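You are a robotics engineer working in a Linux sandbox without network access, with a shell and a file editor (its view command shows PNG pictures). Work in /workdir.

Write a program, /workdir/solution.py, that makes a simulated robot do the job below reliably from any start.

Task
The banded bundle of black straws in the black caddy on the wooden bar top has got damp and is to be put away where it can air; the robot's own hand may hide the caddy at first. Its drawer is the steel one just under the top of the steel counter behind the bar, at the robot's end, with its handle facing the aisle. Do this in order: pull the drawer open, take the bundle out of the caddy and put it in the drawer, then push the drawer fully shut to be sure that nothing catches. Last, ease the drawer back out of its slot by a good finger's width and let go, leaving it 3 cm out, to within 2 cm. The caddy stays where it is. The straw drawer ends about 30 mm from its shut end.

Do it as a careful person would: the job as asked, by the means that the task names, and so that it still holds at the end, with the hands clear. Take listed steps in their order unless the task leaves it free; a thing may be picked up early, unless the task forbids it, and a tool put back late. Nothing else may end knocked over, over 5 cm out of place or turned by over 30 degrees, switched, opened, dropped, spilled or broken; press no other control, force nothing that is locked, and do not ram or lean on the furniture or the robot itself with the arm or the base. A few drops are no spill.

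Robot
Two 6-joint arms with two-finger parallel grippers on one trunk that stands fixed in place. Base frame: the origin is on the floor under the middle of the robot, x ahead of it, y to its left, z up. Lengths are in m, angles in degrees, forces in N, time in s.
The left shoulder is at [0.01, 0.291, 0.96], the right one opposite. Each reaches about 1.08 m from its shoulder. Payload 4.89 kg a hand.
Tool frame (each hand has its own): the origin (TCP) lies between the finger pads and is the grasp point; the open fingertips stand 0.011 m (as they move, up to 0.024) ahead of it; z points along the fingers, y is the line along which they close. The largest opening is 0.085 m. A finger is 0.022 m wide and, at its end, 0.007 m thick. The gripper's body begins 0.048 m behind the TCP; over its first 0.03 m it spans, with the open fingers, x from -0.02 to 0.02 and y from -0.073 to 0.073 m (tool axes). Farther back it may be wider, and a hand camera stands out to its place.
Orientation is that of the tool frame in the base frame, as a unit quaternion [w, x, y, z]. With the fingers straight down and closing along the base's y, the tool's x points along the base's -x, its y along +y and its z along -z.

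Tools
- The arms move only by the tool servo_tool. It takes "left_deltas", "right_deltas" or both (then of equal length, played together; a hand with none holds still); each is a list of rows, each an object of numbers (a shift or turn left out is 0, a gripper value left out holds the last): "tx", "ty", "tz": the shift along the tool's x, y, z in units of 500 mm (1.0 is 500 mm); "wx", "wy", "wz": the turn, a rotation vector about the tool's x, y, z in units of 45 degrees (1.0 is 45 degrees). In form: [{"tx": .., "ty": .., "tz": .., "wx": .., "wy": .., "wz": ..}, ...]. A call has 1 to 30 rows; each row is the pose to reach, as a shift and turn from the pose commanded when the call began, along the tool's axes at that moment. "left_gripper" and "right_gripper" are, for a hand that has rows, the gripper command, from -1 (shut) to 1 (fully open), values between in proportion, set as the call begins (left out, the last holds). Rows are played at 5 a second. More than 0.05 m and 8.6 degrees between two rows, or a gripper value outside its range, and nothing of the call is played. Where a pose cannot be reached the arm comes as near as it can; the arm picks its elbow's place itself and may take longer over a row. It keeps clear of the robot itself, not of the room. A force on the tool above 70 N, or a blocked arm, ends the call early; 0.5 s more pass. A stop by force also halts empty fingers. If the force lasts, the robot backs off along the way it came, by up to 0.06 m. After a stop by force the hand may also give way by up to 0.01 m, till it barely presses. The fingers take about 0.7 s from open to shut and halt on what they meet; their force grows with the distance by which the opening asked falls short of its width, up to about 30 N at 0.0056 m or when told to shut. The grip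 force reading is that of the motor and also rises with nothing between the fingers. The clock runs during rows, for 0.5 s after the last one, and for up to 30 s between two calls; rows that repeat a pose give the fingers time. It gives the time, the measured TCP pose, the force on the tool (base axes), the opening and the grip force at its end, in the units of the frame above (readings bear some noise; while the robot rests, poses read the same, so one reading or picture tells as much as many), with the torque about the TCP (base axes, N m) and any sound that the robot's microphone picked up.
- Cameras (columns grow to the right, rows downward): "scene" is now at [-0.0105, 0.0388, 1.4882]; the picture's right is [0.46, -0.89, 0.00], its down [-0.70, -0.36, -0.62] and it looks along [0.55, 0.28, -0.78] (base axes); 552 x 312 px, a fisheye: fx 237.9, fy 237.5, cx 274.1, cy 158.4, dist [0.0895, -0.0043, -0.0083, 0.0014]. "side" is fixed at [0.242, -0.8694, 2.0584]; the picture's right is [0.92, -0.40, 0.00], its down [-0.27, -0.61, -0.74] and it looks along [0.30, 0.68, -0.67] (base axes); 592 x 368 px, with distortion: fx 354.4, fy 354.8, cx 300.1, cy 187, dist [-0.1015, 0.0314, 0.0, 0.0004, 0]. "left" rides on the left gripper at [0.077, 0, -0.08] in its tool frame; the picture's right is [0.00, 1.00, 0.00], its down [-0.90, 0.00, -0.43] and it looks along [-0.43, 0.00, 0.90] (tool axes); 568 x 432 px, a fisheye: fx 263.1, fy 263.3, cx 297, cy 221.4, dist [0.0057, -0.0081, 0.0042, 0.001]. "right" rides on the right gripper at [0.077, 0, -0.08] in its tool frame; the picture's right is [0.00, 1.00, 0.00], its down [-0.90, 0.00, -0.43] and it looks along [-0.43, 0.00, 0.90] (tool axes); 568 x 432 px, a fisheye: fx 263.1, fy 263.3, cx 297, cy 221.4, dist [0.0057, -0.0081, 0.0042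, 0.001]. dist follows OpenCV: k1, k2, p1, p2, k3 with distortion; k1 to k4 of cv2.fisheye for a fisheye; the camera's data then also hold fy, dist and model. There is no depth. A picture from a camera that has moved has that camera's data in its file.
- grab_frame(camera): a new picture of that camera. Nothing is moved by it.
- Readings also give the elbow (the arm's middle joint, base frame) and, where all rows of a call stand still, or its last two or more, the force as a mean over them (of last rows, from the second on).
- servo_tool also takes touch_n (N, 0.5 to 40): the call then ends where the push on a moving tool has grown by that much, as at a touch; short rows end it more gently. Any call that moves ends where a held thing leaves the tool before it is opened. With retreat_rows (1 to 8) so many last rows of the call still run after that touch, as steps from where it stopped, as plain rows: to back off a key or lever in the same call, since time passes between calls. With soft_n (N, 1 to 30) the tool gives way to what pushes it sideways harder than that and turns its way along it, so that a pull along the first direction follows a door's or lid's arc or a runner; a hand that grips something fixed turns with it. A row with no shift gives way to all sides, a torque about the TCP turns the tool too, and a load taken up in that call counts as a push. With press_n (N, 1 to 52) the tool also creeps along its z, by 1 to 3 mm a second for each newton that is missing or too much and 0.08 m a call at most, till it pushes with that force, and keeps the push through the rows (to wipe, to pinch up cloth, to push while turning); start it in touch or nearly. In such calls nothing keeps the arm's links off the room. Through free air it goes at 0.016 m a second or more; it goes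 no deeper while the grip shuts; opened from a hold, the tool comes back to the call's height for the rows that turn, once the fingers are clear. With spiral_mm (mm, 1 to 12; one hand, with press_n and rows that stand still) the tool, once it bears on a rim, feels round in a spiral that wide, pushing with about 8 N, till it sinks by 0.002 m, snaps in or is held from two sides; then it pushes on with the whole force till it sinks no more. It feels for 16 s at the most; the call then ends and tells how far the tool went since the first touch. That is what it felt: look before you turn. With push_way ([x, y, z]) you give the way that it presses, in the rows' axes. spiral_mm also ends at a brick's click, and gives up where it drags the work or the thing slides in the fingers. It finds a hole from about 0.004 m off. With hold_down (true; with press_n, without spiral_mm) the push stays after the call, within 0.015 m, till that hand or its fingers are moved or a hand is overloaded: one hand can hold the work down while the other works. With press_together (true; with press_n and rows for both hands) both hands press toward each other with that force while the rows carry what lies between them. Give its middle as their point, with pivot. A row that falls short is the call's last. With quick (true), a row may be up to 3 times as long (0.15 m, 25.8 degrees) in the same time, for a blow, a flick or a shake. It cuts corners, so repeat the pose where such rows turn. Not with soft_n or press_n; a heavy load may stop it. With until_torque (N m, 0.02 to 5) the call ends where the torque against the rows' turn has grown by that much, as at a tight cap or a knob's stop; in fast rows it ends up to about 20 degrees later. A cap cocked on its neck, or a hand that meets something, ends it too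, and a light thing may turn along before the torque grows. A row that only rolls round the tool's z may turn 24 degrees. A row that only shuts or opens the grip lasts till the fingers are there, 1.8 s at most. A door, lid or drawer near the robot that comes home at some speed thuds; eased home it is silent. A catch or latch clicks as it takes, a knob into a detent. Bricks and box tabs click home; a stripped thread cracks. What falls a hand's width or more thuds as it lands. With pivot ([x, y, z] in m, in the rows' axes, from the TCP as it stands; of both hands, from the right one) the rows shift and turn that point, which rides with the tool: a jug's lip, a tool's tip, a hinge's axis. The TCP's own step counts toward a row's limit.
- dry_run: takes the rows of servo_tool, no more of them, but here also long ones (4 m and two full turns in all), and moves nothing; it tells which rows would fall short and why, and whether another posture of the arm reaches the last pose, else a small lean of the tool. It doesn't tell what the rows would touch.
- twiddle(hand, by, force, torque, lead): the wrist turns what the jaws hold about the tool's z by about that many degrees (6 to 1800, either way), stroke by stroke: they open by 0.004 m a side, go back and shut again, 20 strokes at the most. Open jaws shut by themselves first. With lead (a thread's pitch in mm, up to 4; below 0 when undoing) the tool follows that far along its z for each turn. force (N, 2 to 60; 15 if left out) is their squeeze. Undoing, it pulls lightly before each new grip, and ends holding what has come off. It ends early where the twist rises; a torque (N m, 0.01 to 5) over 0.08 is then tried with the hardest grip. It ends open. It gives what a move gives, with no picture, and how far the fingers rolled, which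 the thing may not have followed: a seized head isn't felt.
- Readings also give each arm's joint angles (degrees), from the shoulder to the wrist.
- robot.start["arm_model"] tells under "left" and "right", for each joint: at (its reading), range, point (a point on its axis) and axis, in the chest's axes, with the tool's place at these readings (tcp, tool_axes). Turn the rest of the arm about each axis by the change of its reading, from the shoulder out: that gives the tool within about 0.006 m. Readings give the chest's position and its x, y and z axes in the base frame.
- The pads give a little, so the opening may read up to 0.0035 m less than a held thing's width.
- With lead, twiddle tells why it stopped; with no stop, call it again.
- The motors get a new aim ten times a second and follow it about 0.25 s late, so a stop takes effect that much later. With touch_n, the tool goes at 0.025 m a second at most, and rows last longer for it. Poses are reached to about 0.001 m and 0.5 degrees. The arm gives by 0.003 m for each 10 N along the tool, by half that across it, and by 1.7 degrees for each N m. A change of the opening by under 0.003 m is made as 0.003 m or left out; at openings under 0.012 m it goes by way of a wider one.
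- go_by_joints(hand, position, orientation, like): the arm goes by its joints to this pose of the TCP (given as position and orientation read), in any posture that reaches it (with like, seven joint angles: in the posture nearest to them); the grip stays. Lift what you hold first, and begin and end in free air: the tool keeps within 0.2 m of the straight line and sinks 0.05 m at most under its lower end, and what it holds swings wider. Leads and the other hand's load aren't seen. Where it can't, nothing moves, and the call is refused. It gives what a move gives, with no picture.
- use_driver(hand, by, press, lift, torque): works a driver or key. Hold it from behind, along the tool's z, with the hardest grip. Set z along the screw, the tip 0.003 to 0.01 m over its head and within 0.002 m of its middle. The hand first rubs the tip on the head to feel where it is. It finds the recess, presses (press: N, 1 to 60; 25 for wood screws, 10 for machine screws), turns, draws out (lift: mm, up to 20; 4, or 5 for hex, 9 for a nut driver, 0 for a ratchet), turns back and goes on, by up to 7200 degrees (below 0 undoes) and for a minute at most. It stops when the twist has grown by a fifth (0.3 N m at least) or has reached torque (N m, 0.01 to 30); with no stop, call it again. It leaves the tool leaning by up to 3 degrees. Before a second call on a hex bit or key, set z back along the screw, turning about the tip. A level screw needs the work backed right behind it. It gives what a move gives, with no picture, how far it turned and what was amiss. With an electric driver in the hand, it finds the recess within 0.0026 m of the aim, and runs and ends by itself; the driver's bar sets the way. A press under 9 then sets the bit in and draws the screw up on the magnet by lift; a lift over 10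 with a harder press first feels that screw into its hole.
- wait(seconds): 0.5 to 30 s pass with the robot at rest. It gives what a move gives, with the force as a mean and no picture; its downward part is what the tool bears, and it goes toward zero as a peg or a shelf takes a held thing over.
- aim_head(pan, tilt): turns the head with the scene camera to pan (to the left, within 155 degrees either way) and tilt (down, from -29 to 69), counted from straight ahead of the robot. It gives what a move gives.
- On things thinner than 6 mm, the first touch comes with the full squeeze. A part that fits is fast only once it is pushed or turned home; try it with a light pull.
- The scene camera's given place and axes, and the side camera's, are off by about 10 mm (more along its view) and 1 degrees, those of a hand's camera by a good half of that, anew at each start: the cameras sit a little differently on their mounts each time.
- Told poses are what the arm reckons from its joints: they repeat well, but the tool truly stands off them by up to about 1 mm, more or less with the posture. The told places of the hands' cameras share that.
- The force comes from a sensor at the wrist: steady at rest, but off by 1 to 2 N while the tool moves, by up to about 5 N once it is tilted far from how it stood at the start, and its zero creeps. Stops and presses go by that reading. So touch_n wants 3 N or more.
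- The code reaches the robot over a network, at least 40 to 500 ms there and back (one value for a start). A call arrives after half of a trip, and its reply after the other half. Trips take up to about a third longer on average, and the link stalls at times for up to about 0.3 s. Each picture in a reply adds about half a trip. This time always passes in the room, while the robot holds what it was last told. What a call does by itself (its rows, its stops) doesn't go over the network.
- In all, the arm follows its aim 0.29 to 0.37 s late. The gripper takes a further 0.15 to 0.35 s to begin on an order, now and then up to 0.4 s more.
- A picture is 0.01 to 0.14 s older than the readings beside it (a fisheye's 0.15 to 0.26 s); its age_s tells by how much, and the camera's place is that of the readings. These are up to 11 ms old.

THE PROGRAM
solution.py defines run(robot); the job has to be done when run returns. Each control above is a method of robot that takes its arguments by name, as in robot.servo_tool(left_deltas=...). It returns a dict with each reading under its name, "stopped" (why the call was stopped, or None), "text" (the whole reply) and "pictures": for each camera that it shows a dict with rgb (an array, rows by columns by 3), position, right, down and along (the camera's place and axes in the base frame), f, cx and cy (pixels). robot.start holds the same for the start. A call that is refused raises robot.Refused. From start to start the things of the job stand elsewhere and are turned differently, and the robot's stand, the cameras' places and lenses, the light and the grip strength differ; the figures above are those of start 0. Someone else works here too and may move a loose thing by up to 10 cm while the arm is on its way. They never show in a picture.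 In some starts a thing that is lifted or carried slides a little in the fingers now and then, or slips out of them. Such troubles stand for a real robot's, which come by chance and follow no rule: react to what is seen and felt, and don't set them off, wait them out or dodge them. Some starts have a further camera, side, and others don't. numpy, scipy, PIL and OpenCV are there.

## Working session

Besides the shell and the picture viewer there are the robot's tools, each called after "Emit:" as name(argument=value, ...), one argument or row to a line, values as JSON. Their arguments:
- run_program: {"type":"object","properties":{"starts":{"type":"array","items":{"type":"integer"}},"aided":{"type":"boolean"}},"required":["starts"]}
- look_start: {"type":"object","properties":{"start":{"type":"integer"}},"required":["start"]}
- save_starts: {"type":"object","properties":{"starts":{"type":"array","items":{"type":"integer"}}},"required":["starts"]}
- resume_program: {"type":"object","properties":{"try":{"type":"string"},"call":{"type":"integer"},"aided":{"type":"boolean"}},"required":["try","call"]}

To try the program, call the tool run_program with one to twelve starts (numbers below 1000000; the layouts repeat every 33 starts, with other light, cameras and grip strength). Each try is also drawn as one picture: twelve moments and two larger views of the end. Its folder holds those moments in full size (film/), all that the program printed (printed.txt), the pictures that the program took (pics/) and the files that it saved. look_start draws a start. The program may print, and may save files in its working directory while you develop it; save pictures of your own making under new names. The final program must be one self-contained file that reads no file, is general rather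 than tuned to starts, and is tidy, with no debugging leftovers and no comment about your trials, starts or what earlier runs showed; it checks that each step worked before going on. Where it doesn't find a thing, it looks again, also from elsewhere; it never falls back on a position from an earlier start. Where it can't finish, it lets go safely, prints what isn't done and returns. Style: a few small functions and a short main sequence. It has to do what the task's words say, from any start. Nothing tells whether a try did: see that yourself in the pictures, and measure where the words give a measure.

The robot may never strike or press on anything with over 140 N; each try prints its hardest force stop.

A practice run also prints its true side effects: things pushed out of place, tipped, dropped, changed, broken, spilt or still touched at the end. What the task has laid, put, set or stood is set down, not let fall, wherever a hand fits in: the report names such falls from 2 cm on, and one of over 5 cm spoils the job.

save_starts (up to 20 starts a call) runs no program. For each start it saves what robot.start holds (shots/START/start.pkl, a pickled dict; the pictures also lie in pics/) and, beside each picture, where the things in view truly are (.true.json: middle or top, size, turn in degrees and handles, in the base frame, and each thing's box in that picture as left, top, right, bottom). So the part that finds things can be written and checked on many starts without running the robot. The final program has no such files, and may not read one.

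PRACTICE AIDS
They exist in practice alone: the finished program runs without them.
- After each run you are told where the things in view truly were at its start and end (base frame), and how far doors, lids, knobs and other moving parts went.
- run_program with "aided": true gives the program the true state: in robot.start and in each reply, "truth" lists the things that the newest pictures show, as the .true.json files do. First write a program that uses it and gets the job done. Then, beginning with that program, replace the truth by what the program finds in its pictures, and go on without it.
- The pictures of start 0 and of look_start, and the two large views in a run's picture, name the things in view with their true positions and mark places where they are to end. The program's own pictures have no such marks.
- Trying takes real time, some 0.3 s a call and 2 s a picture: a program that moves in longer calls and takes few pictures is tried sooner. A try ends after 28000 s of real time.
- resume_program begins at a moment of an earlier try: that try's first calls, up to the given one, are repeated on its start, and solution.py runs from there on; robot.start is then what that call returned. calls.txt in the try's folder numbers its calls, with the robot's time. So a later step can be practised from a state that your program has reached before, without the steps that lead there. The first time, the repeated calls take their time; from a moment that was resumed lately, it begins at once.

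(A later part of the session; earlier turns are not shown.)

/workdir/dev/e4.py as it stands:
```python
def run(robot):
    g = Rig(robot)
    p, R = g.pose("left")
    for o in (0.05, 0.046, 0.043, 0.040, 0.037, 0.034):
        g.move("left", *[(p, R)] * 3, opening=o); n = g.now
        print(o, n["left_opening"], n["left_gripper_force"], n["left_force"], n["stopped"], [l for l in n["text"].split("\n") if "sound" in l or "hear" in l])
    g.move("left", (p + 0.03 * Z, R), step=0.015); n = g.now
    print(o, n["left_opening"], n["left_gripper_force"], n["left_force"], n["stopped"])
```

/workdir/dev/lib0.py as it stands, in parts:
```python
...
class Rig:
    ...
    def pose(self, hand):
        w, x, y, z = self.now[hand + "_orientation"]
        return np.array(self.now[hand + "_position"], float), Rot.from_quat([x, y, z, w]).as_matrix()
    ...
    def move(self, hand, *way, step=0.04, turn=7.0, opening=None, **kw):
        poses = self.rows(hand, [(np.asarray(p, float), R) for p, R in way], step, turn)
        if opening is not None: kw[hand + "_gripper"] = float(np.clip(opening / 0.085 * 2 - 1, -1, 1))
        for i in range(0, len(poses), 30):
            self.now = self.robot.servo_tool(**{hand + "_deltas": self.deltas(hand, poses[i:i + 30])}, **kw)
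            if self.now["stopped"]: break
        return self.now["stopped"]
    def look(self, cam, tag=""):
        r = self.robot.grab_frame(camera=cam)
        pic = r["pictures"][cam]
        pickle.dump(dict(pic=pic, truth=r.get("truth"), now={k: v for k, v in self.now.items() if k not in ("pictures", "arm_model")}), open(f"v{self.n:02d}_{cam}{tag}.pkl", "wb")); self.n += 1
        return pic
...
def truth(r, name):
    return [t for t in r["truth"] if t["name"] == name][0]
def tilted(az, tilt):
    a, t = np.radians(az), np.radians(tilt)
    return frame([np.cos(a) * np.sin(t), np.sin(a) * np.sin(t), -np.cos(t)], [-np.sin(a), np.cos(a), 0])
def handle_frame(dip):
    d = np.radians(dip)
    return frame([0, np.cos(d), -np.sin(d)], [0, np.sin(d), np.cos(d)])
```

Emit:
resume_program(
  try="runs/004_start0",
  call=28,
  aided=true,
)

```text
start 0: the program ran to its end; ended at 60 s after 7 calls; force stops 0; side effects: straws is still touched; underbar units drawer00 is still touched; picture: runs/005_start0/film.png
truly, at the start (base frame, m): straw drawer middle [0.67, 0.133, 0.755], slid to 0.0 (shut 0.0, open 0.36); banded straw bundle middle [1.0, 0.529, 1.209], turned -179.0 degrees
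truly, at the end (base frame, m): straw drawer middle [0.67, -0.221, 0.755], slid to 0.3533 (shut 0.0, open 0.36); banded straw bundle middle [1.001, 0.529, 1.239], turned -179.0 degrees; straw drawer top [0.67, -0.138, 0.72], turned 0.0 degrees; straw caddy middle [1.024, 0.55, 1.157], turned 180.0 degrees; tea light middle [0.64, -0.274, 0.727], turned -176.0 degrees; tea light middle [0.701, -0.273, 0.727], turned -178.0 degrees; tea light middle [0.76, -0.274, 0.727], turned -180.0 degrees; tea light middle [0.58, -0.273, 0.727], turned 173.0 degrees; tea light middle [0.82, -0.273, 0.727], turned -176.0 degrees; tea light middle [0.64, -0.184, 0.727], turned -177.0 degrees; tea light middle [0.7, -0.184, 0.727], turned -178.0 degrees; tea light middle [0.76, -0.184, 0.727], turned -173.0 degrees; tea light middle [0.58, -0.183, 0.727], turned -177.0 degrees; tea light middle [0.82, -0.183, 0.727], turned 179.0 degrees
truly, parts that move: straw drawer slides from 0 (shut) to 360 (open) mm: 0 at the start, 0 to 353.3 on the way, 353.3 at the end; glasswasher program dial turns from 0 (shut) to 240 (open) degrees: 0 at the start, 0 to 0 on the way, 0 at the end; cleaning cupboard door turns from 0 (shut) to 100 (open) degrees: 0 at the start, 0 to 0 on the way, 0 at the end
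0.05 0.0504 0.1 [-0.8, -4.1, -4.7] None []
0.046 0.0464 0.1 [-0.8, -4.2, -4.9] None []
0.043 0.0431 0.1 [-0.7, -4.3, -5.1] None []
0.04 0.0405 0.1 [-0.1, -4.4, -5.2] None []
0.037 0.0387 6.5 [-0.7, -4.0, -4.8] None []
0.034 0.0381 14.1 [-0.5, -4.1, -4.6] None []
0.034 0.0381 13.7 [-0.8, -3.9, -4.8] None
```

```bash
cd /workdir/dev; sed -i 's/(0.05, 0.046, 0.043, 0.040, 0.037, 0.034)/(0.05, 0.0415,0.0382, 0.035, 0.0318)/' e4.py; cat lib0.py e4.py > ../solution.py
```

```text
(no output)
```

Emit:
resume_program(
  try="runs/004_start0",
  call=28,
)

```text
start 0: the program ran to its end; ended at 59 s after 6 calls; force stops 0; side effects: straws broken; straws is still touched; underbar units drawer00 is still touched; picture: runs/006_start0/film.png
truly, at the start (base frame, m): straw drawer middle [0.67, 0.133, 0.755], slid to 0.0 (shut 0.0, open 0.36); banded straw bundle middle [1.0, 0.529, 1.209], turned -179.0 degrees
truly, at the end (base frame, m): straw drawer middle [0.67, -0.221, 0.755], slid to 0.3532 (shut 0.0, open 0.36); banded straw bundle middle [1.001, 0.529, 1.239], turned -179.0 degrees; straw drawer top [0.67, -0.138, 0.72], turned 0.0 degrees; straw caddy middle [1.024, 0.55, 1.157], turned -180.0 degrees; tea light middle [0.64, -0.274, 0.727], turned -176.0 degrees; tea light middle [0.701, -0.273, 0.727], turned -178.0 degrees; tea light middle [0.76, -0.274, 0.727], turned -180.0 degrees; tea light middle [0.58, -0.273, 0.727], turned 173.0 degrees; tea light middle [0.521, -0.273, 0.727], turned 179.0 degrees; tea light middle [0.82, -0.273, 0.727], turned -176.0 degrees; tea light middle [0.64, -0.184, 0.727], turned -177.0 degrees; tea light middle [0.7, -0.184, 0.727], turned -178.0 degrees; tea light middle [0.76,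 -0.184, 0.727], turned -173.0 degrees; tea light middle [0.58, -0.183, 0.727], turned -177.0 degrees; tea light middle [0.82, -0.183, 0.727], turned 179.0 degrees
truly, parts that move: straw drawer slides from 0 (shut) to 360 (open) mm: 0 at the start, 0 to 353.2 on the way, 353.2 at the end
0.05 0.0504 0.0 [-1.0, -4.4, -4.9] None []
0.0415 0.0411 0.1 [-1.0, -4.4, -4.9] None []
0.0382 0.0392 1.8 [-0.9, -3.8, -4.5] None []
0.035 0.0385 13.6 [-1.2, -3.9, -4.5] None []
0.0318 0.0356 13.4 [-1.1, -4.3, -4.8] None ['heard: crack']
0.0318 0.0356 14.0 [-0.3, -4.6, -6.1] None
```

```bash
cd /workdir/dev; cat > e5.py <<'EOF'
LOG = open("log.txt", "w")
def aim(az, tilt, roll=0.0):
    return tilted(az, tilt) @ Rot.from_euler("z", roll, degrees=True).as_matrix()
def B(g):
    t = truth(g.now, "banded straw bundle"); return np.array(t["centre"])
def rep(g, msg, hand="left"):
    t = truth(g.now, "banded straw bundle"); n = g.now
    print(f"{msg:8s} t={n['clock']:.0f} p={n[hand+'_position']} op={n[hand+'_opening']} gf={n[hand+'_gripper_force']} F={n[hand+'_force']} q={n[hand+'_joint angles']} B={t['centre']} tilt={t.get('tilt')} yaw={t['yaw']} dr={truth(n,'straw drawer')['now']}", (n["stopped"] or "")[:200], n.get("heard", ""), file=LOG, flush=True)
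def gentle(g):
    p, R = g.pose("left"); o = 0.044
    while o > 0.024:
        g.move("left", *[(p, R)] * 2, opening=o + 0.0045)
        g.move("left", *[(p, R)] * 3, opening=o); rep(g, f"g{o:.4f}")
        f = g.now["left_gripper_force"]
        if f > 6: return True
        o -= 0.0018 if f < 1 else max(0.0006, (8 - f) / 4500)
def run(robot):
    g = Rig(robot)
    h = np.array(truth(robot.start, "straw drawer")["handles"][0]); b = B(g); rep(g, "start")
    g.move("right", ([0.58, -0.42, 1.2], handle_frame(50))); g.look("right", "_farA")
    g.move("right", ([0.68, -0.45, 0.98], handle_frame(25))); g.look("right", "_farB")
    R = handle_frame(15)
    g.move("right", (h - 0.15 * R[:, 2], R), opening=0.036); g.look("right", "_nearA")
    R = handle_frame(35)
    g.move("right", (h - 0.08 * R[:, 2], R)); g.look("right", "_nearB")
    g.move("right", (h - 0.025 * R[:, 2], R))
    g.move("right", (h + 0.02 * R[:, 2], R), touch_n=5); rep(g, "touch", "right")
    p = g.pose("right")[0]
    g.move("right", (p - 0.004 * R[:, 2], R))
    p = g.pose("right")[0]
    g.move("right", *[(p, R)] * 6, opening=0, soft_n=3); rep(g, "closed", "right")
    p0, R = g.pose("right")
    for d in (0.006, 0.01, 0.014, 0.03):
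        g.move("right", (p0 - d * Y, R), step=0.004); rep(g, "pull", "right")
    g.move("right", (p0 - 0.352 * Y + 0.01 * X, R), step=0.015, soft_n=6); rep(g, "open", "right"); print(g.now["right_orientation"], Rot.from_matrix(R.T @ g.pose("right")[1]).as_rotvec(degrees=True), file=LOG)
    g.move("left", ([h[0] - 0.12, h[1] - 0.03, 1.12], aim(-20, 0))); g.look("left", "_drawer"); rep(g, "drawer")
    g.move("left", ([h[0] - 0.05, h[1] + 0.25, 1.5], aim(40, 40))); g.look("left", "_survA"); rep(g, "survA")
    g.move("left", ([h[0] - 0.12, h[1] + 0.72, 1.5], aim(-5, 40))); g.look("left", "_survB"); rep(g, "survB")
    for i in range(4):
        b = B(g); t = b + [0, 0, 0.048]
        az = np.degrees(np.arctan2(b[1] - 0.42, b[0] - 0.06)) - 5
        R = aim(az + 40, 50)
        g.move("left", (t - 0.19 * R[:, 2], R), opening=0.085); g.look("left", "_midA"); rep(g, "midA")
        if np.linalg.norm(B(g) - b) > 0.005: continue
        R = aim(az, 50)
        g.move("left", (t - 0.16 * R[:, 2], R), opening=0.085); g.look("left", "_midB"); rep(g, "midB")
        if np.linalg.norm(B(g) - b) > 0.005: continue
        R = aim(az, 75)
        g.move("left", (t - 0.08 * R[:, 2], R)); g.look("left", "_pre"); rep(g, "pre")
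        if np.linalg.norm(B(g) - b) < 0.005: break
    t = t - 0.005 * R[:, 2]
    g.move("left", (t, R), step=0.015); rep(g, "at")
    gentle(g)
    def lost():
        if g.now["left_gripper_force"] > 2 and not g.now["stopped"]: return False
        print(g.now["text"], file=LOG); g.now = robot.wait(seconds=2); rep(g, "LOST"); g.look("left", "_lost"); g.look("side"); print("LOST"); return True
    g.move("left", (t + 0.135 * Z, R), step=0.015); g.look("left", "_lift"); rep(g, "lift")
    if lost(): return
    q = np.array([h[0] - 0.03, h[1] + 0.25, 1.36])
    g.move("left", (q, aim(-15, 70)), step=0.03); rep(g, "back")
    if lost(): return
    q = np.array([h[0] - 0.07, h[1] + 0.15, 1.1])
    g.move("left", (q, aim(-15, 15)), step=0.03); rep(g, "down")
    if lost(): return
    q = np.array([h[0] - 0.06, h[1] - 0.045, 0.98])
    g.move("left", (g.pose("left")[0], aim(-10, 15, 90)), (q + [0, 0.1, 0.03], aim(0, 15, 180)), (q, None), step=0.03); g.look("left", "_over"); rep(g, "over")
    if lost(): return
    q[2] = 0.78
    g.move("left", (q, None), step=0.02); rep(g, "low")
    if lost(): return
    q[2] = 0.73
    g.move("left", (q, None), touch_n=4); rep(g, "touch")
    p, R = g.pose("left")
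    g.move("left", *[(p, R)] * 4, opening=0.056); rep(g, "let go")
    g.move("left", (p + 0.25 * Z, R), step=0.03); g.look("left", "_laid"); rep(g, "up")
    R = g.pose("right")[1]
    g.move("right", (p0 - 0.03 * Y, R), step=0.015); rep(g, "push", "right")
    g.move("right", (p0 + 0.012 * Y, R), touch_n=25); rep(g, "shut", "right"); print([l for l in g.now["text"].split("\n") if "heard" in l], file=LOG)
    g.move("right", (p0 - 0.031 * Y, R), step=0.004); rep(g, "ease", "right")
    p = g.pose("right")[0]
    g.move("right", *[(p, R)] * 4, opening=0.03); rep(g, "let go", "right")
    g.move("right", (p - 0.08 * R[:, 2], R), step=0.02); g.look("right", "_end"); rep(g, "clear", "right")
EOF
cat lib0.py e5.py > ../solution.py
```

```text
(no output)
```

Emit:
run_program(
  starts=[1,2,3,4,5,6,7,8,9,10],
  aided=true,
)

```text
start 1: the program ran to its end; ended at 108 s after 63 calls; force stops 0; side effects: straws broken; picture: runs/007_start1/film.png
truly, at the start (base frame, m): straw drawer middle [0.57, 0.232, 0.755], slid to 0.0 (shut 0.0, open 0.36); banded straw bundle middle [0.674, 0.628, 1.209], turned -179.0 degrees
truly, at the end (base frame, m): straw drawer middle [0.57, 0.203, 0.755], slid to 0.0289 (shut 0.0, open 0.36); banded straw bundle middle [0.559, 0.315, 0.738], turned -89.0 degrees; tea light middle [0.54, 0.15, 0.727], turned -176.0 degrees; tea light middle [0.601, 0.151, 0.727], turned -178.0 degrees; tea light middle [0.66, 0.15, 0.727], turned -180.0 degrees; tea light middle [0.481, 0.151, 0.727], turned 172.0 degrees; tea light middle [0.421, 0.151, 0.727], turned 179.0 degrees; tea light middle [0.72, 0.151, 0.727], turned -176.0 degrees; bar towel middle [0.554, 0.27, 0.881], its own corners [[0.611, 0.371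, 0.881], [0.608, 0.37, 0.883], [0.607, 0.171, 0.883], [0.609, 0.17, 0.881]], 55% lying open; tea light middle [0.601, 0.24, 0.727], turned -178.0 degrees; tea light middle [0.54, 0.24, 0.727], turned -177.0 degrees; tea light middle [0.66, 0.24, 0.727], turned -173.0 degrees; tea light middle [0.481, 0.241, 0.727], turned -177.0 degrees; tea light middle [0.72, 0.241, 0.727], turned 179.0 degrees; tea light middle [0.42, 0.241, 0.727], turned -180.0 degrees; glasswasher program dial middle [0.95, 0.047, 0.647], turned to 0.0 degrees (shut 0.0, open 240.0)
truly, parts that move: straw drawer slides from 0 (shut) to 360 (open) mm: 0 at the start, 0 to 352.1 on the way, 28.9 at the end; glasswasher program dial turns from 0 (shut) to 240 (open) degrees: 0 at the start, 0 to 0 on the way, 0 at the end; cleaning cupboard door turns from 0 (shut) to 100 (open) degrees: 0 at the start, 0 to 0 on the way, 0 at the end

start 2: the program ran to its end; ended at 118 s after 61 calls; force stops 0; side effects: none; picture: runs/007_start2/film.png
truly, at the start (base frame, m): straw drawer middle [0.62, 0.082, 0.755], slid to 0.0 (shut 0.0, open 0.36); banded straw bundle middle [1.0, 0.478, 1.209], turned -179.0 degrees
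truly, at the end (base frame, m): straw drawer middle [0.62, 0.054, 0.755], slid to 0.0281 (shut 0.0, open 0.36); banded straw bundle middle [0.61, 0.174, 0.738], turned 88.0 degrees; tea light middle [0.59, 0.001, 0.727], turned -176.0 degrees; tea light middle [0.651, 0.002, 0.727], turned -178.0 degrees; tea light middle [0.71, 0.001, 0.727], turned -180.0 degrees; tea light middle [0.53, 0.002, 0.727], turned 172.0 degrees; tea light middle [0.471, 0.002, 0.727], turned 179.0 degrees; tea light middle [0.77, 0.002, 0.727], turned -176.0 degrees; bar towel middle [0.604, 0.12, 0.881], its own corners [[0.661, 0.221, 0.881], [0.658, 0.22, 0.883], [0.657, 0.021, 0.883], [0.659, 0.02, 0.881]], 55% lying open; tea light middle [0.59, 0.091, 0.727], turned -177.0 degrees; tea light middle [0.65, 0.091, 0.727], turned -178.0 degrees; tea light middle [0.71, 0.091, 0.727], turned -173.0 degrees; tea light middle [0.531, 0.092, 0.727], turned -177.0 degrees; tea light middle [0.47, 0.092, 0.727], turned -180.0 degrees; tea light middle [0.77, 0.092, 0.727], turned 179.0 degrees; glasswasher program dial middle [1.0, -0.103, 0.647], turned to 0.0 degrees (shut 0.0, open 240.0)
truly, parts that move: straw drawer slides from 0 (shut) to 360 (open) mm: 0 at the start, 0 to 352 on the way, 28.1 at the end; glasswasher program dial turns from 0 (shut) to 240 (open) degrees: 0 at the start, 0 to 0 on the way, 0 at the end; cleaning cupboard door turns from 0 (shut) to 100 (open) degrees: 0 at the start, 0 to 0 on the way, 0 at the end

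start 3: the program ran to its end; ended at 107 s after 61 calls; force stops 0; side effects: none; picture: runs/007_start3/film.png
truly, at the start (base frame, m): straw drawer middle [0.52, 0.182, 0.755], slid to 0.0 (shut 0.0, open 0.36); banded straw bundle middle [0.647, 0.578, 1.209], turned -179.0 degrees
truly, at the end (base frame, m): straw drawer middle [0.52, 0.153, 0.755], slid to 0.0292 (shut 0.0, open 0.36); banded straw bundle middle [0.509, 0.263, 0.738], turned -89.0 degrees; tea light middle [0.49, 0.1, 0.727], turned -176.0 degrees; tea light middle [0.551, 0.101, 0.727], turned -178.0 degrees; tea light middle [0.431, 0.101, 0.727], turned 172.0 degrees; tea light middle [0.61, 0.1, 0.727], turned -180.0 degrees; tea light middle [0.371, 0.101, 0.727], turned 179.0 degrees; tea light middle [0.67, 0.101, 0.727], turned -176.0 degrees; bar towel middle [0.504, 0.22, 0.881], its own corners [[0.561, 0.321, 0.881], [0.558, 0.32, 0.883], [0.557, 0.121, 0.883], [0.559, 0.12, 0.881]], 55% lying open; tea light middle [0.49, 0.19, 0.727], turned -177.0 degrees; tea light middle [0.55, 0.19, 0.727], turned -178.0 degrees; tea light middle [0.61, 0.19, 0.727], turned -173.0 degrees; tea light middle [0.431, 0.191, 0.727], turned -177.0 degrees; tea light middle [0.37, 0.191, 0.727], turned -180.0 degrees; tea light middle [0.67, 0.191, 0.727], turned 179.0 degrees; glasswasher program dial middle [0.9, -0.003, 0.647], turned to 0.0 degrees (shut 0.0, open 240.0)
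truly, parts that move: straw drawer slides from 0 (shut) to 360 (open) mm: 0 at the start, 0 to 352.5 on the way, 29.2 at the end; glasswasher program dial turns from 0 (shut) to 240 (open) degrees: 0 at the start, 0 to 0 on the way, 0 at the end; cleaning cupboard door turns from 0 (shut) to 100 (open) degrees: 0 at the start, 0 to 0 on the way, 0 at the end

start 4: the program ran to its end; ended at 129 s after 63 calls; force stops 0; side effects: none; picture: runs/007_start4/film.png
truly, at the start (base frame, m): straw drawer middle [0.57, 0.332, 0.755], slid to 0.0 (shut 0.0, open 0.36); banded straw bundle middle [0.839, 0.895, 1.209], turned -179.0 degrees
truly, at the end (base frame, m): straw drawer middle [0.57, 0.3, 0.755], slid to 0.0323 (shut 0.0, open 0.36); banded straw bundle middle [0.556, 0.411, 0.738], turned -88.0 degrees; tea light middle [0.54, 0.247, 0.727], turned -176.0 degrees; tea light middle [0.601, 0.248, 0.727], turned -178.0 degrees; tea light middle [0.481, 0.248, 0.727], turned 172.0 degrees; tea light middle [0.66, 0.247, 0.727], turned -180.0 degrees; tea light middle [0.421, 0.248, 0.727], turned 179.0 degrees; tea light middle [0.72, 0.248, 0.727], turned -176.0 degrees; bar towel middle [0.554, 0.37, 0.881], its own corners [[0.611, 0.471, 0.881], [0.608, 0.47, 0.883], [0.607, 0.271, 0.883], [0.609, 0.27, 0.881]], 55% lying open; tea light middle [0.54, 0.337, 0.727], turned -177.0 degrees; tea light middle [0.601, 0.337, 0.727], turned -178.0 degrees; tea light middle [0.66, 0.337, 0.727], turned -173.0 degrees; tea light middle [0.481, 0.338, 0.727], turned -177.0 degrees; tea light middle [0.42, 0.338, 0.727], turned -180.0 degrees; tea light middle [0.72, 0.337, 0.727], turned 179.0 degrees; glasswasher program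 dial middle [0.95, 0.147, 0.647], turned to 0.0 degrees (shut 0.0, open 240.0)
truly, parts that move: straw drawer slides from 0 (shut) to 360 (open) mm: 0 at the start, 0 to 351.6 on the way, 32.3 at the end; glasswasher program dial turns from 0 (shut) to 240 (open) degrees: 0 at the start, 0 to 0 on the way, 0 at the end; cleaning cupboard door turns from 0 (shut) to 100 (open) degrees: 0 at the start, 0 to 0 on the way, 0 at the end

start 5: the program ran to its end; ended at 128 s after 61 calls; force stops 0; side effects: none; picture: runs/007_start5/film.png
truly, at the start (base frame, m): straw drawer middle [0.67, 0.032, 0.755], slid to 0.0 (shut 0.0, open 0.36); banded straw bundle middle [0.894, 0.428, 1.209], turned -179.0 degrees
truly, at the end (base frame, m): straw drawer middle [0.67, 0.004, 0.755], slid to 0.0286 (shut 0.0, open 0.36); banded straw bundle middle [0.659, 0.122, 0.738], turned 88.0 degrees; tea light middle [0.64, -0.05, 0.727], turned -176.0 degrees; tea light middle [0.701, -0.048, 0.727], turned -178.0 degrees; tea light middle [0.76, -0.05, 0.727], turned -180.0 degrees; tea light middle [0.58, -0.048, 0.727], turned 172.0 degrees; tea light middle [0.82, -0.048, 0.727], turned -176.0 degrees; tea light middle [0.521, -0.048, 0.727], turned 179.0 degrees; bar towel middle [0.654, 0.07, 0.881], its own corners [[0.711, 0.171, 0.881], [0.708, 0.17, 0.883], [0.707, -0.029, 0.883], [0.709, -0.03, 0.881]], 55% lying open; tea light middle [0.7, 0.041, 0.727], turned -178.0 degrees; tea light middle [0.64, 0.041, 0.727], turned -177.0 degrees; tea light middle [0.76, 0.04, 0.727], turned -173.0 degrees; tea light middle [0.58, 0.042, 0.727], turned -177.0 degrees; tea light middle [0.82, 0.041, 0.727], turned 179.0 degrees;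 tea light middle [0.52, 0.041, 0.727], turned -180.0 degrees; glasswasher program dial middle [1.05, -0.153, 0.647], turned to 0.0 degrees (shut 0.0, open 240.0)
truly, parts that move: straw drawer slides from 0 (shut) to 360 (open) mm: 0 at the start, 0 to 352.7 on the way, 28.6 at the end; glasswasher program dial turns from 0 (shut) to 240 (open) degrees: 0 at the start, 0 to 0 on the way, 0 at the end; cleaning cupboard door turns from 0 (shut) to 100 (open) degrees: 0 at the start, 0 to 0 on the way, 0 at the end

start 6: the program ran to its end; ended at 119 s after 63 calls; force stops 0; side effects: none; picture: runs/007_start6/film.png
truly, at the start (base frame, m): straw drawer middle [0.57, 0.232, 0.755], slid to 0.0 (shut 0.0, open 0.36); banded straw bundle middle [0.839, 0.816, 1.209], turned -179.0 degrees
truly, at the end (base frame, m): straw drawer middle [0.57, 0.202, 0.755], slid to 0.0301 (shut 0.0, open 0.36); banded straw bundle middle [0.562, 0.314, 0.738], turned -89.0 degrees; tea light middle [0.54, 0.149, 0.727], turned -176.0 degrees; tea light middle [0.601, 0.15, 0.727], turned -178.0 degrees; tea light middle [0.481, 0.15, 0.727], turned 172.0 degrees; tea light middle [0.66, 0.149, 0.727], turned -180.0 degrees; tea light middle [0.421, 0.15, 0.727], turned 179.0 degrees; tea light middle [0.72, 0.15, 0.727], turned -176.0 degrees; bar towel middle [0.554, 0.27, 0.881], its own corners [[0.611, 0.371, 0.881], [0.608, 0.37, 0.883], [0.607, 0.171, 0.883], [0.609, 0.17, 0.881]], 55% lying open; tea light middle [0.54, 0.239, 0.727], turned -177.0 degrees; tea light middle [0.601, 0.239, 0.727], turned -178.0 degrees; tea light middle [0.66, 0.239, 0.727], turned -173.0 degrees; tea light middle [0.481, 0.24, 0.727], turned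 -177.0 degrees; tea light middle [0.42, 0.24, 0.727], turned -180.0 degrees; tea light middle [0.72, 0.24, 0.727], turned 179.0 degrees; glasswasher program dial middle [0.95, 0.047, 0.647], turned to 0.0 degrees (shut 0.0, open 240.0)
truly, parts that move: straw drawer slides from 0 (shut) to 360 (open) mm: 0 at the start, 0 to 351.6 on the way, 30.1 at the end; glasswasher program dial turns from 0 (shut) to 240 (open) degrees: 0 at the start, 0 to 0 on the way, 0 at the end; cleaning cupboard door turns from 0 (shut) to 100 (open) degrees: 0 at the start, 0 to 0 on the way, 0 at the end

start 7: the program ran to its end; ended at 109 s after 63 calls; force stops 0; side effects: none; picture: runs/007_start7/film.png
truly, at the start (base frame, m): straw drawer middle [0.57, 0.233, 0.755], slid to 0.0 (shut 0.0, open 0.36); banded straw bundle middle [0.734, 0.629, 1.209], turned -179.0 degrees
truly, at the end (base frame, m): straw drawer middle [0.57, 0.204, 0.755], slid to 0.029 (shut 0.0, open 0.36); banded straw bundle middle [0.56, 0.316, 0.738], turned -88.0 degrees; tea light middle [0.54, 0.15, 0.727], turned -176.0 degrees; tea light middle [0.601, 0.151, 0.727], turned -178.0 degrees; tea light middle [0.66, 0.15, 0.727], turned -180.0 degrees; tea light middle [0.48, 0.151, 0.727], turned 173.0 degrees; tea light middle [0.421, 0.151, 0.727], turned 179.0 degrees; tea light middle [0.72, 0.152, 0.727], turned -176.0 degrees; bar towel middle [0.554, 0.27, 0.881], its own corners [[0.611, 0.371, 0.881], [0.608, 0.371, 0.883], [0.607, 0.171, 0.883], [0.609, 0.171, 0.881]], 55% lying open; tea light middle [0.54, 0.241, 0.727], turned -177.0 degrees; tea light middle [0.6, 0.24, 0.727], turned -178.0 degrees; tea light middle [0.66, 0.24, 0.727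], turned -173.0 degrees; tea light middle [0.48, 0.242, 0.727], turned -177.0 degrees; tea light middle [0.42, 0.241, 0.727], turned -180.0 degrees; tea light middle [0.72, 0.241, 0.727], turned 179.0 degrees; glasswasher program dial middle [0.95, 0.048, 0.647], turned to 0.0 degrees (shut 0.0, open 240.0)
truly, parts that move: straw drawer slides from 0 (shut) to 360 (open) mm: 0 at the start, 0 to 352.3 on the way, 29 at the end; glasswasher program dial turns from 0 (shut) to 240 (open) degrees: 0 at the start, 0 to 0 on the way, 0 at the end; cleaning cupboard door turns from 0 (shut) to 100 (open) degrees: 0 at the start, 0 to 0 on the way, 0 at the end

start 8: the program ran to its end; ended at 117 s after 63 calls; force stops 0; side effects: none; picture: runs/007_start8/film.png
truly, at the start (base frame, m): straw drawer middle [0.57, 0.132, 0.755], slid to 0.0 (shut 0.0, open 0.36); banded straw bundle middle [0.839, 0.725, 1.209], turned -179.0 degrees
truly, at the end (base frame, m): straw drawer middle [0.57, 0.104, 0.755], slid to 0.0281 (shut 0.0, open 0.36); banded straw bundle middle [0.557, 0.215, 0.738], turned -88.0 degrees; tea light middle [0.54, 0.051, 0.727], turned -176.0 degrees; tea light middle [0.601, 0.052, 0.727], turned -178.0 degrees; tea light middle [0.66, 0.051, 0.727], turned -180.0 degrees; tea light middle [0.481, 0.052, 0.727], turned 172.0 degrees; tea light middle [0.421, 0.052, 0.727], turned 179.0 degrees; tea light middle [0.72, 0.052, 0.727], turned -176.0 degrees; bar towel middle [0.554, 0.17, 0.881], its own corners [[0.611, 0.271, 0.881], [0.608, 0.27, 0.883], [0.607, 0.071, 0.883], [0.609, 0.07, 0.881]], 55% lying open; tea light middle [0.54, 0.141, 0.727], turned -177.0 degrees; tea light middle [0.6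, 0.141, 0.727], turned -178.0 degrees; tea light middle [0.66, 0.141, 0.727], turned -173.0 degrees; tea light middle [0.481, 0.142, 0.727], turned -177.0 degrees; tea light middle [0.42, 0.142, 0.727], turned -180.0 degrees; tea light middle [0.72, 0.142, 0.727], turned 179.0 degrees; glasswasher program dial middle [0.95, -0.053, 0.647], turned to 0.0 degrees (shut 0.0, open 240.0)
truly, parts that move: straw drawer slides from 0 (shut) to 360 (open) mm: 0 at the start, 0 to 351.3 on the way, 28.1 at the end; glasswasher program dial turns from 0 (shut) to 240 (open) degrees: 0 at the start, 0 to 0 on the way, 0 at the end; cleaning cupboard door turns from 0 (shut) to 100 (open) degrees: 0 at the start, 0 to 0 on the way, 0 at the end

start 9: the program ran to its end; ended at 83 s after 53 calls; force stops 0; side effects: straws broken; underbar units drawer00 is still touched; straws was dropped, not set down; banded straw bundle was let fall 17 cm into its place; picture: runs/007_start9/film.png
truly, at the start (base frame, m): straw drawer middle [0.67, 0.032, 0.755], slid to 0.0 (shut 0.0, open 0.36); banded straw bundle middle [0.939, 0.503, 1.209], turned -179.0 degrees
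truly, at the end (base frame, m): straw drawer middle [0.67, -0.319, 0.755], slid to 0.3516 (shut 0.0, open 0.36); banded straw bundle middle [0.576, -0.054, 0.896], turned -128.0 degrees; straw drawer top [0.67, -0.237, 0.72], turned 0.0 degrees; tea light middle [0.64, -0.373, 0.727], turned -176.0 degrees; tea light middle [0.701, -0.371, 0.727], turned -178.0 degrees; tea light middle [0.76, -0.373, 0.727], turned -180.0 degrees; tea light middle [0.58, -0.371, 0.727], turned 172.0 degrees; tea light middle [0.521, -0.371, 0.727], turned 179.0 degrees; tea light middle [0.82, -0.371, 0.727], turned -176.0 degrees; bar towel middle [0.654, 0.07, 0.881], its own corners [[0.711, 0.171, 0.881], [0.708, 0.17, 0.883], [0.707, -0.029, 0.883], [0.709, -0.03, 0.881]], 55% lying open; tea light middle [0.7, -0.282, 0.727], turned -178.0 degrees; tea light middle [0.64, -0.282, 0.727], turned -177.0 degrees; tea light middle [0.76, -0.283, 0.727], turned -173.0 degrees; tea light middle [0.58, -0.281, 0.727], turned -177.0 degrees; tea light middle [0.82, -0.282, 0.727], turned 179.0 degrees; tea light middle [0.52, -0.282, 0.727], turned -180.0 degrees
truly, parts that move: straw drawer slides from 0 (shut) to 360 (open) mm: 0 at the start, 0 to 351.6 on the way, 351.6 at the end; glasswasher program dial turns from 0 (shut) to 240 (open) degrees: 0 at the start, 0 to 0 on the way, 0 at the end; cleaning cupboard door turns from 0 (shut) to 100 (open) degrees: 0 at the start, 0 to 0 on the way, 0 at the end
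LOST

start 10: the program ran to its end; ended at 108 s after 57 calls; force stops 0; side effects: none; picture: runs/007_start10/film.png
truly, at the start (base frame, m): straw drawer middle [0.57, 0.132, 0.755], slid to 0.0 (shut 0.0, open 0.36); banded straw bundle middle [1.005, 0.528, 1.209], turned -179.0 degrees
truly, at the end (base frame, m): straw drawer middle [0.57, 0.104, 0.755], slid to 0.028 (shut 0.0, open 0.36); banded straw bundle middle [0.558, 0.21, 0.738], turned -89.0 degrees; tea light middle [0.54, 0.051, 0.727], turned -176.0 degrees; tea light middle [0.601, 0.052, 0.727], turned -178.0 degrees; tea light middle [0.66, 0.051, 0.727], turned -180.0 degrees; tea light middle [0.481, 0.052, 0.727], turned 172.0 degrees; tea light middle [0.421, 0.052, 0.727], turned 179.0 degrees; tea light middle [0.72, 0.052, 0.727], turned -176.0 degrees; bar towel middle [0.554, 0.17, 0.881], its own corners [[0.611, 0.271, 0.881], [0.608, 0.27, 0.883], [0.607, 0.071, 0.883], [0.609, 0.07, 0.881]], 55% lying open; tea light middle [0.54, 0.141, 0.727], turned -177.0 degrees; tea light middle [0.6, 0.141, 0.727], turned -178.0 degrees; tea light middle [0.66, 0.141, 0.727], turned -173.0 degrees; tea light middle [0.481, 0.142, 0.727], turned -177.0 degrees; tea light middle [0.42, 0.142, 0.727], turned -180.0 degrees; tea light middle [0.72, 0.142, 0.727], turned 179.0 degrees; glasswasher program dial middle [0.95, -0.053, 0.647], turned to 0.0 degrees (shut 0.0, open 240.0)
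truly, parts that move: straw drawer slides from 0 (shut) to 360 (open) mm: 0 at the start, 0 to 352.1 on the way, 28 at the end; glasswasher program dial turns from 0 (shut) to 240 (open) degrees: 0 at the start, 0 to 0 on the way, 0 at the end; cleaning cupboard door turns from 0 (shut) to 100 (open) degrees: 0 at the start, 0 to 0 on the way, 0 at the end
```

```bash
cd /workdir; for s in 1 2 3 4 5 6 7 8 9 10; do echo "== $s $(grep -E '^pull' runs/007_start$s/log.txt | sed -E 's/.*gf=([0-9.]+) F=\[[^,]*, ([^,]*),.*/\2/' | tr '\n' ' ') gf $(grep -E '^closed' runs/007_start$s/log.txt | sed -E 's/.*gf=([0-9.]+).*/\1/') $(grep -A1 -E '^open' runs/007_start$s/log.txt | tail -1 | cut -d']' -f2)"; grep -E '^(g0|lift|back|down|over|low|touch.*left)' runs/007_start$s/log.txt | sed -E 's/^([a-z0-9.]+) .*op=([0-9.]+) gf=([0-9.]+).* dr=[0-9.]+(.*)/\1:\2,\3 \4/' | cut -c1-40 | tr -s ' ' | tr '\n' '|'; echo; done; grep -h heard runs/007*/log.txt | sort | uniq -c;  grep -E -A0 '^(lift|back|down|over|LOST|stopped|heard)' runs/007_start9/log.txt | cut -c1-330
```

```text
== 1 13.4 11.5 8.0 4.1  gf 42.0  [ 0.25685719 -0.35753603 -0.05721953
g0.0440:0.0444,0.1 |g0.0422:0.0425,0.0 |g0.0404:0.0403,0.0 |g0.0386:0.0384,0.1 |g0.0368:0.0372,0.1 stopped in row 3 (le|g0.0350:0.0353,0.1 |g0.0332:0.0348,3.7 |g0.0322:0.0343,6.3 |lift:0.0343,6.5 |back:0.0343,5.6 |down:0.0343,6.1 |over:0.0343,6.2 |low:0.0343,6.0 |touch:0.0343,6.7 stopped in row 2 (left|
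== 2 13.1 13.8 4.4 1.1  gf 28.9  [ 0.15475175 -0.30537678 -0.15761752
g0.0440:0.0445,0.2 |g0.0422:0.0424,0.0 |g0.0404:0.0404,0.1 |g0.0386:0.0393,1.4 |g0.0371:0.0387,4.0 |g0.0362:0.0387,5.3 |g0.0356:0.0387,7.1 |lift:0.0387,7.7 |back:0.0387,7.5 |down:0.0387,7.1 |over:0.0387,7.3 |low:0.0387,7.8 |touch:0.0387,6.6 stopped in row 2 (left|
== 3 9.5 8.3 6.2 1.7  gf 38.1  [-0.10122991 -0.15459318  0.04889725
g0.0440:0.0444,0.2 |g0.0422:0.0423,0.1 |g0.0404:0.0403,0.0 |g0.0386:0.0389,1.3 |g0.0371:0.0429,1.6 stopped in row 3 (le|g0.0357:0.0371,4.4 |g0.0349:0.0371,6.7 |lift:0.0371,6.2 |back:0.0368,5.3 |down:0.0368,5.7 |over:0.0365,3.8 |low:0.0365,4.7 |touch:0.0365,5.0 stopped in row 2 (left|
== 4 14.8 13.8 6.4 3.8  gf 27.6  [ 0.30980877 -0.51168859 -0.0075619 
g0.0440:0.0444,0.0 |g0.0422:0.0423,0.2 |g0.0404:0.0405,0.0 |g0.0386:0.0384,0.0 |g0.0368:0.0373,0.1 |g0.0350:0.0363,2.0 |g0.0337:0.0361,4.5 |g0.0329:0.0361,6.7 |lift:0.0361,7.1 |back:0.0361,6.6 |down:0.0361,6.9 |over:0.0361,7.2 |low:0.0361,7.2 |touch:0.0361,7.5 stopped in row 2 (left|
== 5 10.3 7.7 6.0 3.8  gf 40.0  [-0.10157389 -0.10157389 -0.05279094
g0.0440:0.0444,0.0 |g0.0422:0.0424,0.2 |g0.0404:0.0404,0.0 |g0.0386:0.0392,1.6 |g0.0372:0.0388,5.5 |g0.0366:0.0388,4.2 |g0.0357:0.0388,6.5 |lift:0.0388,6.4 |back:0.0388,6.9 |down:0.0388,6.4 |over:0.0388,7.2 |low:0.0388,6.8 |touch:0.0388,6.0 stopped in row 2 (left|
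== 6 14.6 12.3 9.4 4.9  gf 24.6  [-0.40935019 -0.40706012 -0.21309111
g0.0440:0.0444,0.0 |g0.0422:0.0425,0.0 |g0.0404:0.0403,0.1 |g0.0386:0.0384,0.0 |g0.0368:0.0372,0.1 |g0.0350:0.0353,0.1 stopped in row 3 (le|g0.0332:0.0348,2.6 |g0.0320:0.0343,7.3 |lift:0.0343,7.7 |back:0.0343,7.9 |down:0.0343,7.8 |over:0.0343,7.7 |low:0.0343,7.5 |touch:0.0343,7.7 stopped in row 2 (left|
== 7 13.1 14.5 3.5 1.0  gf 28.9  [ 6.14287469e-01  8.02390797e-04 -3.43881770e-04
g0.0440:0.0443,0.0 |g0.0422:0.0424,0.0 |g0.0404:0.0405,0.0 |g0.0386:0.0389,0.3 |g0.0368:0.0383,3.3 |g0.0358:0.0381,5.4 |g0.0352:0.0381,5.8 |g0.0346:0.0373,6.5 |lift:0.0373,6.4 |back:0.0373,6.3 |down:0.0373,6.0 |over:0.0373,6.8 |low:0.0373,5.8 |touch:0.0367,5.0 stopped in row 2 (left|
== 8 12.0 8.5 5.7 2.9  gf 30.8  [ 0.10203901 -0.46335561  0.14670255
g0.0440:0.0445,0.0 |g0.0422:0.0424,0.0 |g0.0404:0.0403,0.0 |g0.0386:0.0384,0.0 |g0.0368:0.0376,1.0 |g0.0352:0.0376,3.8 |g0.0343:0.0371,5.0 |g0.0336:0.0371,8.1 |lift:0.0368,8.7 |back:0.0368,8.9 |down:0.036,6.1 |over:0.036,6.6 |low:0.036,6.9 |touch:0.036,6.9 stopped in row 2 (left |
== 9 14.4 13.8 8.0 4.4  gf 42.3  [ 0.1018968  -0.10143832 -0.05295424
g0.0440:0.0446,0.1 |g0.0422:0.0422,0.0 |g0.0404:0.0403,0.0 |g0.0386:0.0393,2.2 |g0.0373:0.037,0.0 stopped in row 3 (lef|g0.0355:0.036,0.3 |g0.0337:0.0356,4.4 |g0.0329:0.0353,7.1 |lift:0.0353,11.1 |back:0.0347,8.0 |down:0.032,0.1 stopped in row 10 (left |
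== 10 15.6 15.1 7.4 4.8  gf 44.5  [-0.10156002 -0.25630722 -0.00343883
g0.0440:0.0445,0.0 |g0.0422:0.0425,0.0 |g0.0404:0.0406,0.1 |g0.0386:0.0394,1.9 |g0.0372:0.0394,6.2 |lift:0.0394,6.1 |back:0.0394,5.1 |down:0.0394,6.2 |over:0.0394,5.9 |low:0.0394,6.0 |touch:0.0394,6.0 stopped in row 2 (left|
      9 ['heard: thud']
      1 heard: thud, thud
lift     t=72 p=[0.9341, 0.5033, 1.3931] op=0.0353 gf=11.1 F=[2.6, 1.8, -3.3] q=[-19.2, 30.2, 0.0, 55.2, 159.7, 71.9, -5.0] B=[0.939, 0.504, 1.344] tilt=0 yaw=-177.0 dr=0.3516  
back     t=77 p=[0.6389, 0.0879, 1.3611] op=0.0347 gf=8.0 F=[1.6, 1.6, -1.6] q=[19.7, 0.7, 0.0, 94.2, 164.6, 94.0, 1.9] B=[0.639, 0.088, 1.312] tilt=5 yaw=175.0 dr=0.3516  
down     t=80 p=[0.6015, -0.0122, 1.0997] op=0.032 gf=0.1 F=[0.7, -0.1, 0.4] q=[28.9, 18.7, 0.0, 79.4, 112.9, 94.0, 13.5] B=[0.578, -0.051, 0.896] tilt=89 yaw=-128.0 dr=0.3516 stopped in row 10 (left hand): the held thing left the tool; the commanded pose is now the measured one thud, thud
--
heard: thud, thud
stopped in row 10 (left hand): the held thing left the tool; the commanded pose is now the measured one
LOST     t=82 p=[0.6015, -0.012, 1.1] op=0.0337 gf=0.0 F=[0.8, 0.0, 0.6] q=[28.9, 18.7, 0.0, 79.4, 112.9, 94.0, 13.5] B=[0.576, -0.054, 0.896] tilt=89 yaw=-128.0 dr=0.3516  
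```

```bash
cd /workdir; for s in 1 9 3 6; do echo == $s; grep -E '^(at|g0|lift)' runs/007_start$s/log.txt | sed -E 's/q=\[[^]]*\]//; s/dr=[0-9.]+//; s/p=\[[^]]*\] //' | cut -c1-260; done; grep -c crack runs/007*/log.txt; grep -E '^(touch|let go|up|push|shut|ease)' runs/007_start1/log.txt | sed -E 's/q=\[[^]]*\]//' | cut -c1-330; sed -n 26,50p runs/007_start9/calls.txt | tr '\n' ';'
```

```text
== 1
at       t=44 op=0.0852 gf=0.1 F=[-1.0, -6.0, 0.9]  B=[0.674, 0.628, 1.209] tilt=0 yaw=-179.0   
g0.0440  t=47 op=0.0444 gf=0.1 F=[-1.1, -6.2, 0.8]  B=[0.674, 0.628, 1.209] tilt=0 yaw=-179.0   
g0.0422  t=50 op=0.0425 gf=0.0 F=[-0.7, -6.0, 0.5]  B=[0.674, 0.628, 1.209] tilt=0 yaw=-179.0   
g0.0404  t=54 op=0.0403 gf=0.0 F=[-0.8, -5.8, 0.7]  B=[0.674, 0.628, 1.209] tilt=0 yaw=-179.0   
g0.0386  t=57 op=0.0384 gf=0.1 F=[-0.6, -6.5, 0.5]  B=[0.674, 0.628, 1.209] tilt=1 yaw=-179.0   
g0.0368  t=60 op=0.0372 gf=0.1 F=[-0.4, -6.1, 0.8]  B=[0.674, 0.628, 1.209] tilt=0 yaw=179.0  stopped in row 3 (left hand): the held thing left the tool; the commanded pose is now the measured one crack
g0.0350  t=63 op=0.0353 gf=0.1 F=[-0.4, -6.1, 0.6]  B=[0.674, 0.628, 1.209] tilt=0 yaw=179.0   
g0.0332  t=65 op=0.0348 gf=3.7 F=[-1.2, -6.2, 0.6]  B=[0.674, 0.628, 1.209] tilt=0 yaw=179.0   
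g0.0322  t=68 op=0.0343 gf=6.3 F=[-0.6, -6.2, 0.3]  B=[0.674, 0.628, 1.209] tilt=0 yaw=179.0   
lift     t=71 op=0.0343 gf=6.5 F=[-1.3, -6.1, 0.3]  B=[0.674, 0.627, 1.343] tilt=1 yaw=179.0   
== 9
at       t=45 op=0.0851 gf=0.1 F=[1.2, 2.3, -2.7]  B=[0.939, 0.503, 1.209] tilt=0 yaw=-179.0   
g0.0440  t=48 op=0.0446 gf=0.1 F=[1.1, 2.1, -2.7]  B=[0.939, 0.503, 1.209] tilt=0 yaw=-179.0   
g0.0422  t=52 op=0.0422 gf=0.0 F=[1.2, 2.0, -2.8]  B=[0.939, 0.503, 1.209] tilt=0 yaw=-179.0   
g0.0404  t=54 op=0.0403 gf=0.0 F=[1.6, 1.9, -3.1]  B=[0.939, 0.503, 1.209] tilt=0 yaw=-178.0   
g0.0386  t=57 op=0.0393 gf=2.2 F=[1.5, 1.9, -2.8]  B=[0.939, 0.503, 1.209] tilt=0 yaw=-178.0   
g0.0373  t=61 op=0.037 gf=0.0 F=[2.2, 2.0, -2.4]  B=[0.94, 0.503, 1.209] tilt=0 yaw=-177.0  stopped in row 3 (left hand): the held thing left the tool; the commanded pose is now the measured one crack
g0.0355  t=64 op=0.036 gf=0.3 F=[2.2, 2.2, -1.9]  B=[0.94, 0.504, 1.209] tilt=1 yaw=-177.0   
g0.0337  t=66 op=0.0356 gf=4.4 F=[2.3, 1.9, -0.7]  B=[0.939, 0.503, 1.209] tilt=0 yaw=-177.0   
g0.0329  t=70 op=0.0353 gf=7.1 F=[1.7, 2.6, -2.6]  B=[0.94, 0.504, 1.209] tilt=0 yaw=-177.0   
lift     t=72 op=0.0353 gf=11.1 F=[2.6, 1.8, -3.3]  B=[0.939, 0.504, 1.344] tilt=0 yaw=-177.0   
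== 3
at       t=44 op=0.0853 gf=0.0 F=[0.4, -1.3, -0.5]  B=[0.647, 0.578, 1.209] tilt=0 yaw=-179.0   
g0.0440  t=48 op=0.0444 gf=0.2 F=[0.6, -1.6, -0.2]  B=[0.647, 0.578, 1.209] tilt=0 yaw=-179.0   
g0.0422  t=50 op=0.0423 gf=0.1 F=[0.8, -2.0, -0.9]  B=[0.647, 0.578, 1.209] tilt=0 yaw=-179.0   
g0.0404  t=53 op=0.0403 gf=0.0 F=[1.2, -2.0, -0.9]  B=[0.647, 0.578, 1.209] tilt=0 yaw=-179.0   
g0.0386  t=56 op=0.0389 gf=1.3 F=[0.6, -1.6, -0.8]  B=[0.647, 0.577, 1.209] tilt=0 yaw=-179.0   
g0.0371  t=60 op=0.0429 gf=1.6 F=[1.0, -1.6, -1.2]  B=[0.647, 0.579, 1.209] tilt=0 yaw=-179.0  stopped in row 3 (left hand): the held thing left the tool; the commanded pose is now the measured one 
g0.0357  t=64 op=0.0371 gf=4.4 F=[0.8, -1.5, -0.7]  B=[0.647, 0.578, 1.209] tilt=0 yaw=180.0   
g0.0349  t=67 op=0.0371 gf=6.7 F=[1.1, -1.7, -0.4]  B=[0.648, 0.578, 1.209] tilt=0 yaw=179.0   
lift     t=70 op=0.0371 gf=6.2 F=[1.2, -1.6, -1.3]  B=[0.648, 0.578, 1.344] tilt=1 yaw=180.0   
== 6
at       t=49 op=0.0852 gf=0.1 F=[-4.5, -3.4, 0.3]  B=[0.839, 0.816, 1.209] tilt=0 yaw=-179.0   
g0.0440  t=52 op=0.0444 gf=0.0 F=[-4.3, -3.6, 0.3]  B=[0.839, 0.816, 1.209] tilt=0 yaw=-179.0   
g0.0422  t=55 op=0.0425 gf=0.0 F=[-4.5, -3.6, -0.7]  B=[0.839, 0.816, 1.209] tilt=0 yaw=-179.0   
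g0.0404  t=58 op=0.0403 gf=0.1 F=[-4.0, -2.8, -0.4]  B=[0.839, 0.816, 1.209] tilt=0 yaw=-179.0   
g0.0386  t=62 op=0.0384 gf=0.0 F=[-4.1, -2.6, -0.6]  B=[0.839, 0.816, 1.209] tilt=0 yaw=-179.0   
g0.0368  t=65 op=0.0372 gf=0.1 F=[-3.5, -3.2, -0.6]  B=[0.839, 0.816, 1.209] tilt=0 yaw=-180.0   
g0.0350  t=69 op=0.0353 gf=0.1 F=[-3.4, -2.9, -0.1]  B=[0.839, 0.817, 1.209] tilt=0 yaw=179.0  stopped in row 3 (left hand): the held thing left the tool; the commanded pose is now the measured one 
g0.0332  t=73 op=0.0348 gf=2.6 F=[-3.7, -2.5, 1.4]  B=[0.839, 0.817, 1.209] tilt=0 yaw=179.0   
g0.0320  t=76 op=0.0343 gf=7.3 F=[-3.2, -2.5, -0.5]  B=[0.839, 0.816, 1.209] tilt=0 yaw=179.0   
lift     t=79 op=0.0343 gf=7.7 F=[-3.6, -1.9, -1.4]  B=[0.84, 0.816, 1.34] tilt=1 yaw=180.0   
runs/007_start1/log.txt:1
runs/007_start10/log.txt:0
runs/007_start2/log.txt:0
runs/007_start3/log.txt:0
runs/007_start4/log.txt:0
runs/007_start5/log.txt:0
runs/007_start6/log.txt:0
runs/007_start7/log.txt:0
runs/007_start8/log.txt:0
runs/007_start9/log.txt:1
touch    t=13 p=[0.5698, 0.0398, 0.7743] op=0.036 gf=0.0 F=[1.0, -0.8, -1.0]  B=[0.674, 0.628, 1.209] tilt=0 yaw=-179.0 dr=-0.0 stopped in row 2 (right hand): the force on the tool changed by as much as was asked; the commanded pose now lies on the row's line, as far along as the tool got 
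touch    t=89 p=[0.5103, -0.0077, 0.7455] op=0.0343 gf=6.7 F=[0.3, -1.3, 0.5]  B=[0.559, -0.008, 0.741] tilt=90 yaw=-89.0 dr=0.3521 stopped in row 2 (left hand): the force on the tool changed by as much as was asked; the commanded pose now lies on the row's line, as far along as the tool got 
let go   t=92 p=[0.5102, -0.0077, 0.7455] op=0.0569 gf=0.0 F=[0.2, -1.3, 0.2]  B=[0.558, -0.009, 0.738] tilt=89 yaw=-89.0 dr=0.3521  
up       t=94 p=[0.5098, -0.0077, 0.9953] op=0.0569 gf=0.1 F=[-0.2, -1.0, -0.2]  B=[0.558, -0.009, 0.738] tilt=89 yaw=-89.0 dr=0.3521  
push     t=100 p=[0.5698, 0.0055, 0.7776] op=0.0096 gf=41.8 F=[-2.1, -2.7, 3.6]  B=[0.559, 0.314, 0.738] tilt=89 yaw=-89.0 dr=0.0298  
shut     t=102 p=[0.5701, 0.0353, 0.7773] op=0.0096 gf=41.3 F=[0.8, -2.1, 1.4]  B=[0.559, 0.344, 0.738] tilt=89 yaw=-89.0 dr=-0.0 stopped in row 2 (right hand): the force on the tool changed by as much as was asked; the commanded pose now lies on the row's line, as far along as the tool got thud
ease     t=104 p=[0.5698, 0.0063, 0.7774] op=0.0096 gf=41.5 F=[1.4, 4.8, 3.3]  B=[0.559, 0.315, 0.738] tilt=89 yaw=-89.0 dr=0.0289  
let go   t=106 p=[0.5705, 0.0053, 0.7765] op=0.03 gf=0.0 F=[1.6, 1.6, 0.1]  B=[0.559, 0.315, 0.738] tilt=89 yaw=-89.0 dr=0.0289  
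26 41.3 s servo_tool;27 41.4 s grab_frame;28 43.0 s servo_tool;29 43.1 s grab_frame;30 45.2 s servo_tool;31 47.0 s servo_tool;32 48.4 s servo_tool;33 50.3 s servo_tool;34 51.7 s servo_tool;35 52.9 s servo_tool;36 54.3 s servo_tool;37 55.6 s servo_tool;38 57.2 s servo_tool;39 58.4 s servo_tool;40 61.0 s servo_tool;41 62.2 s servo_tool;42 63.6 s servo_tool;43 64.8 s servo_tool;44 66.2 s servo_tool;45 68.1 s servo_tool;46 69.5 s servo_tool;47 72.3 s servo_tool;48 72.4 s grab_frame;49 76.9 s servo_tool;50 79.8 s servo_tool;
```

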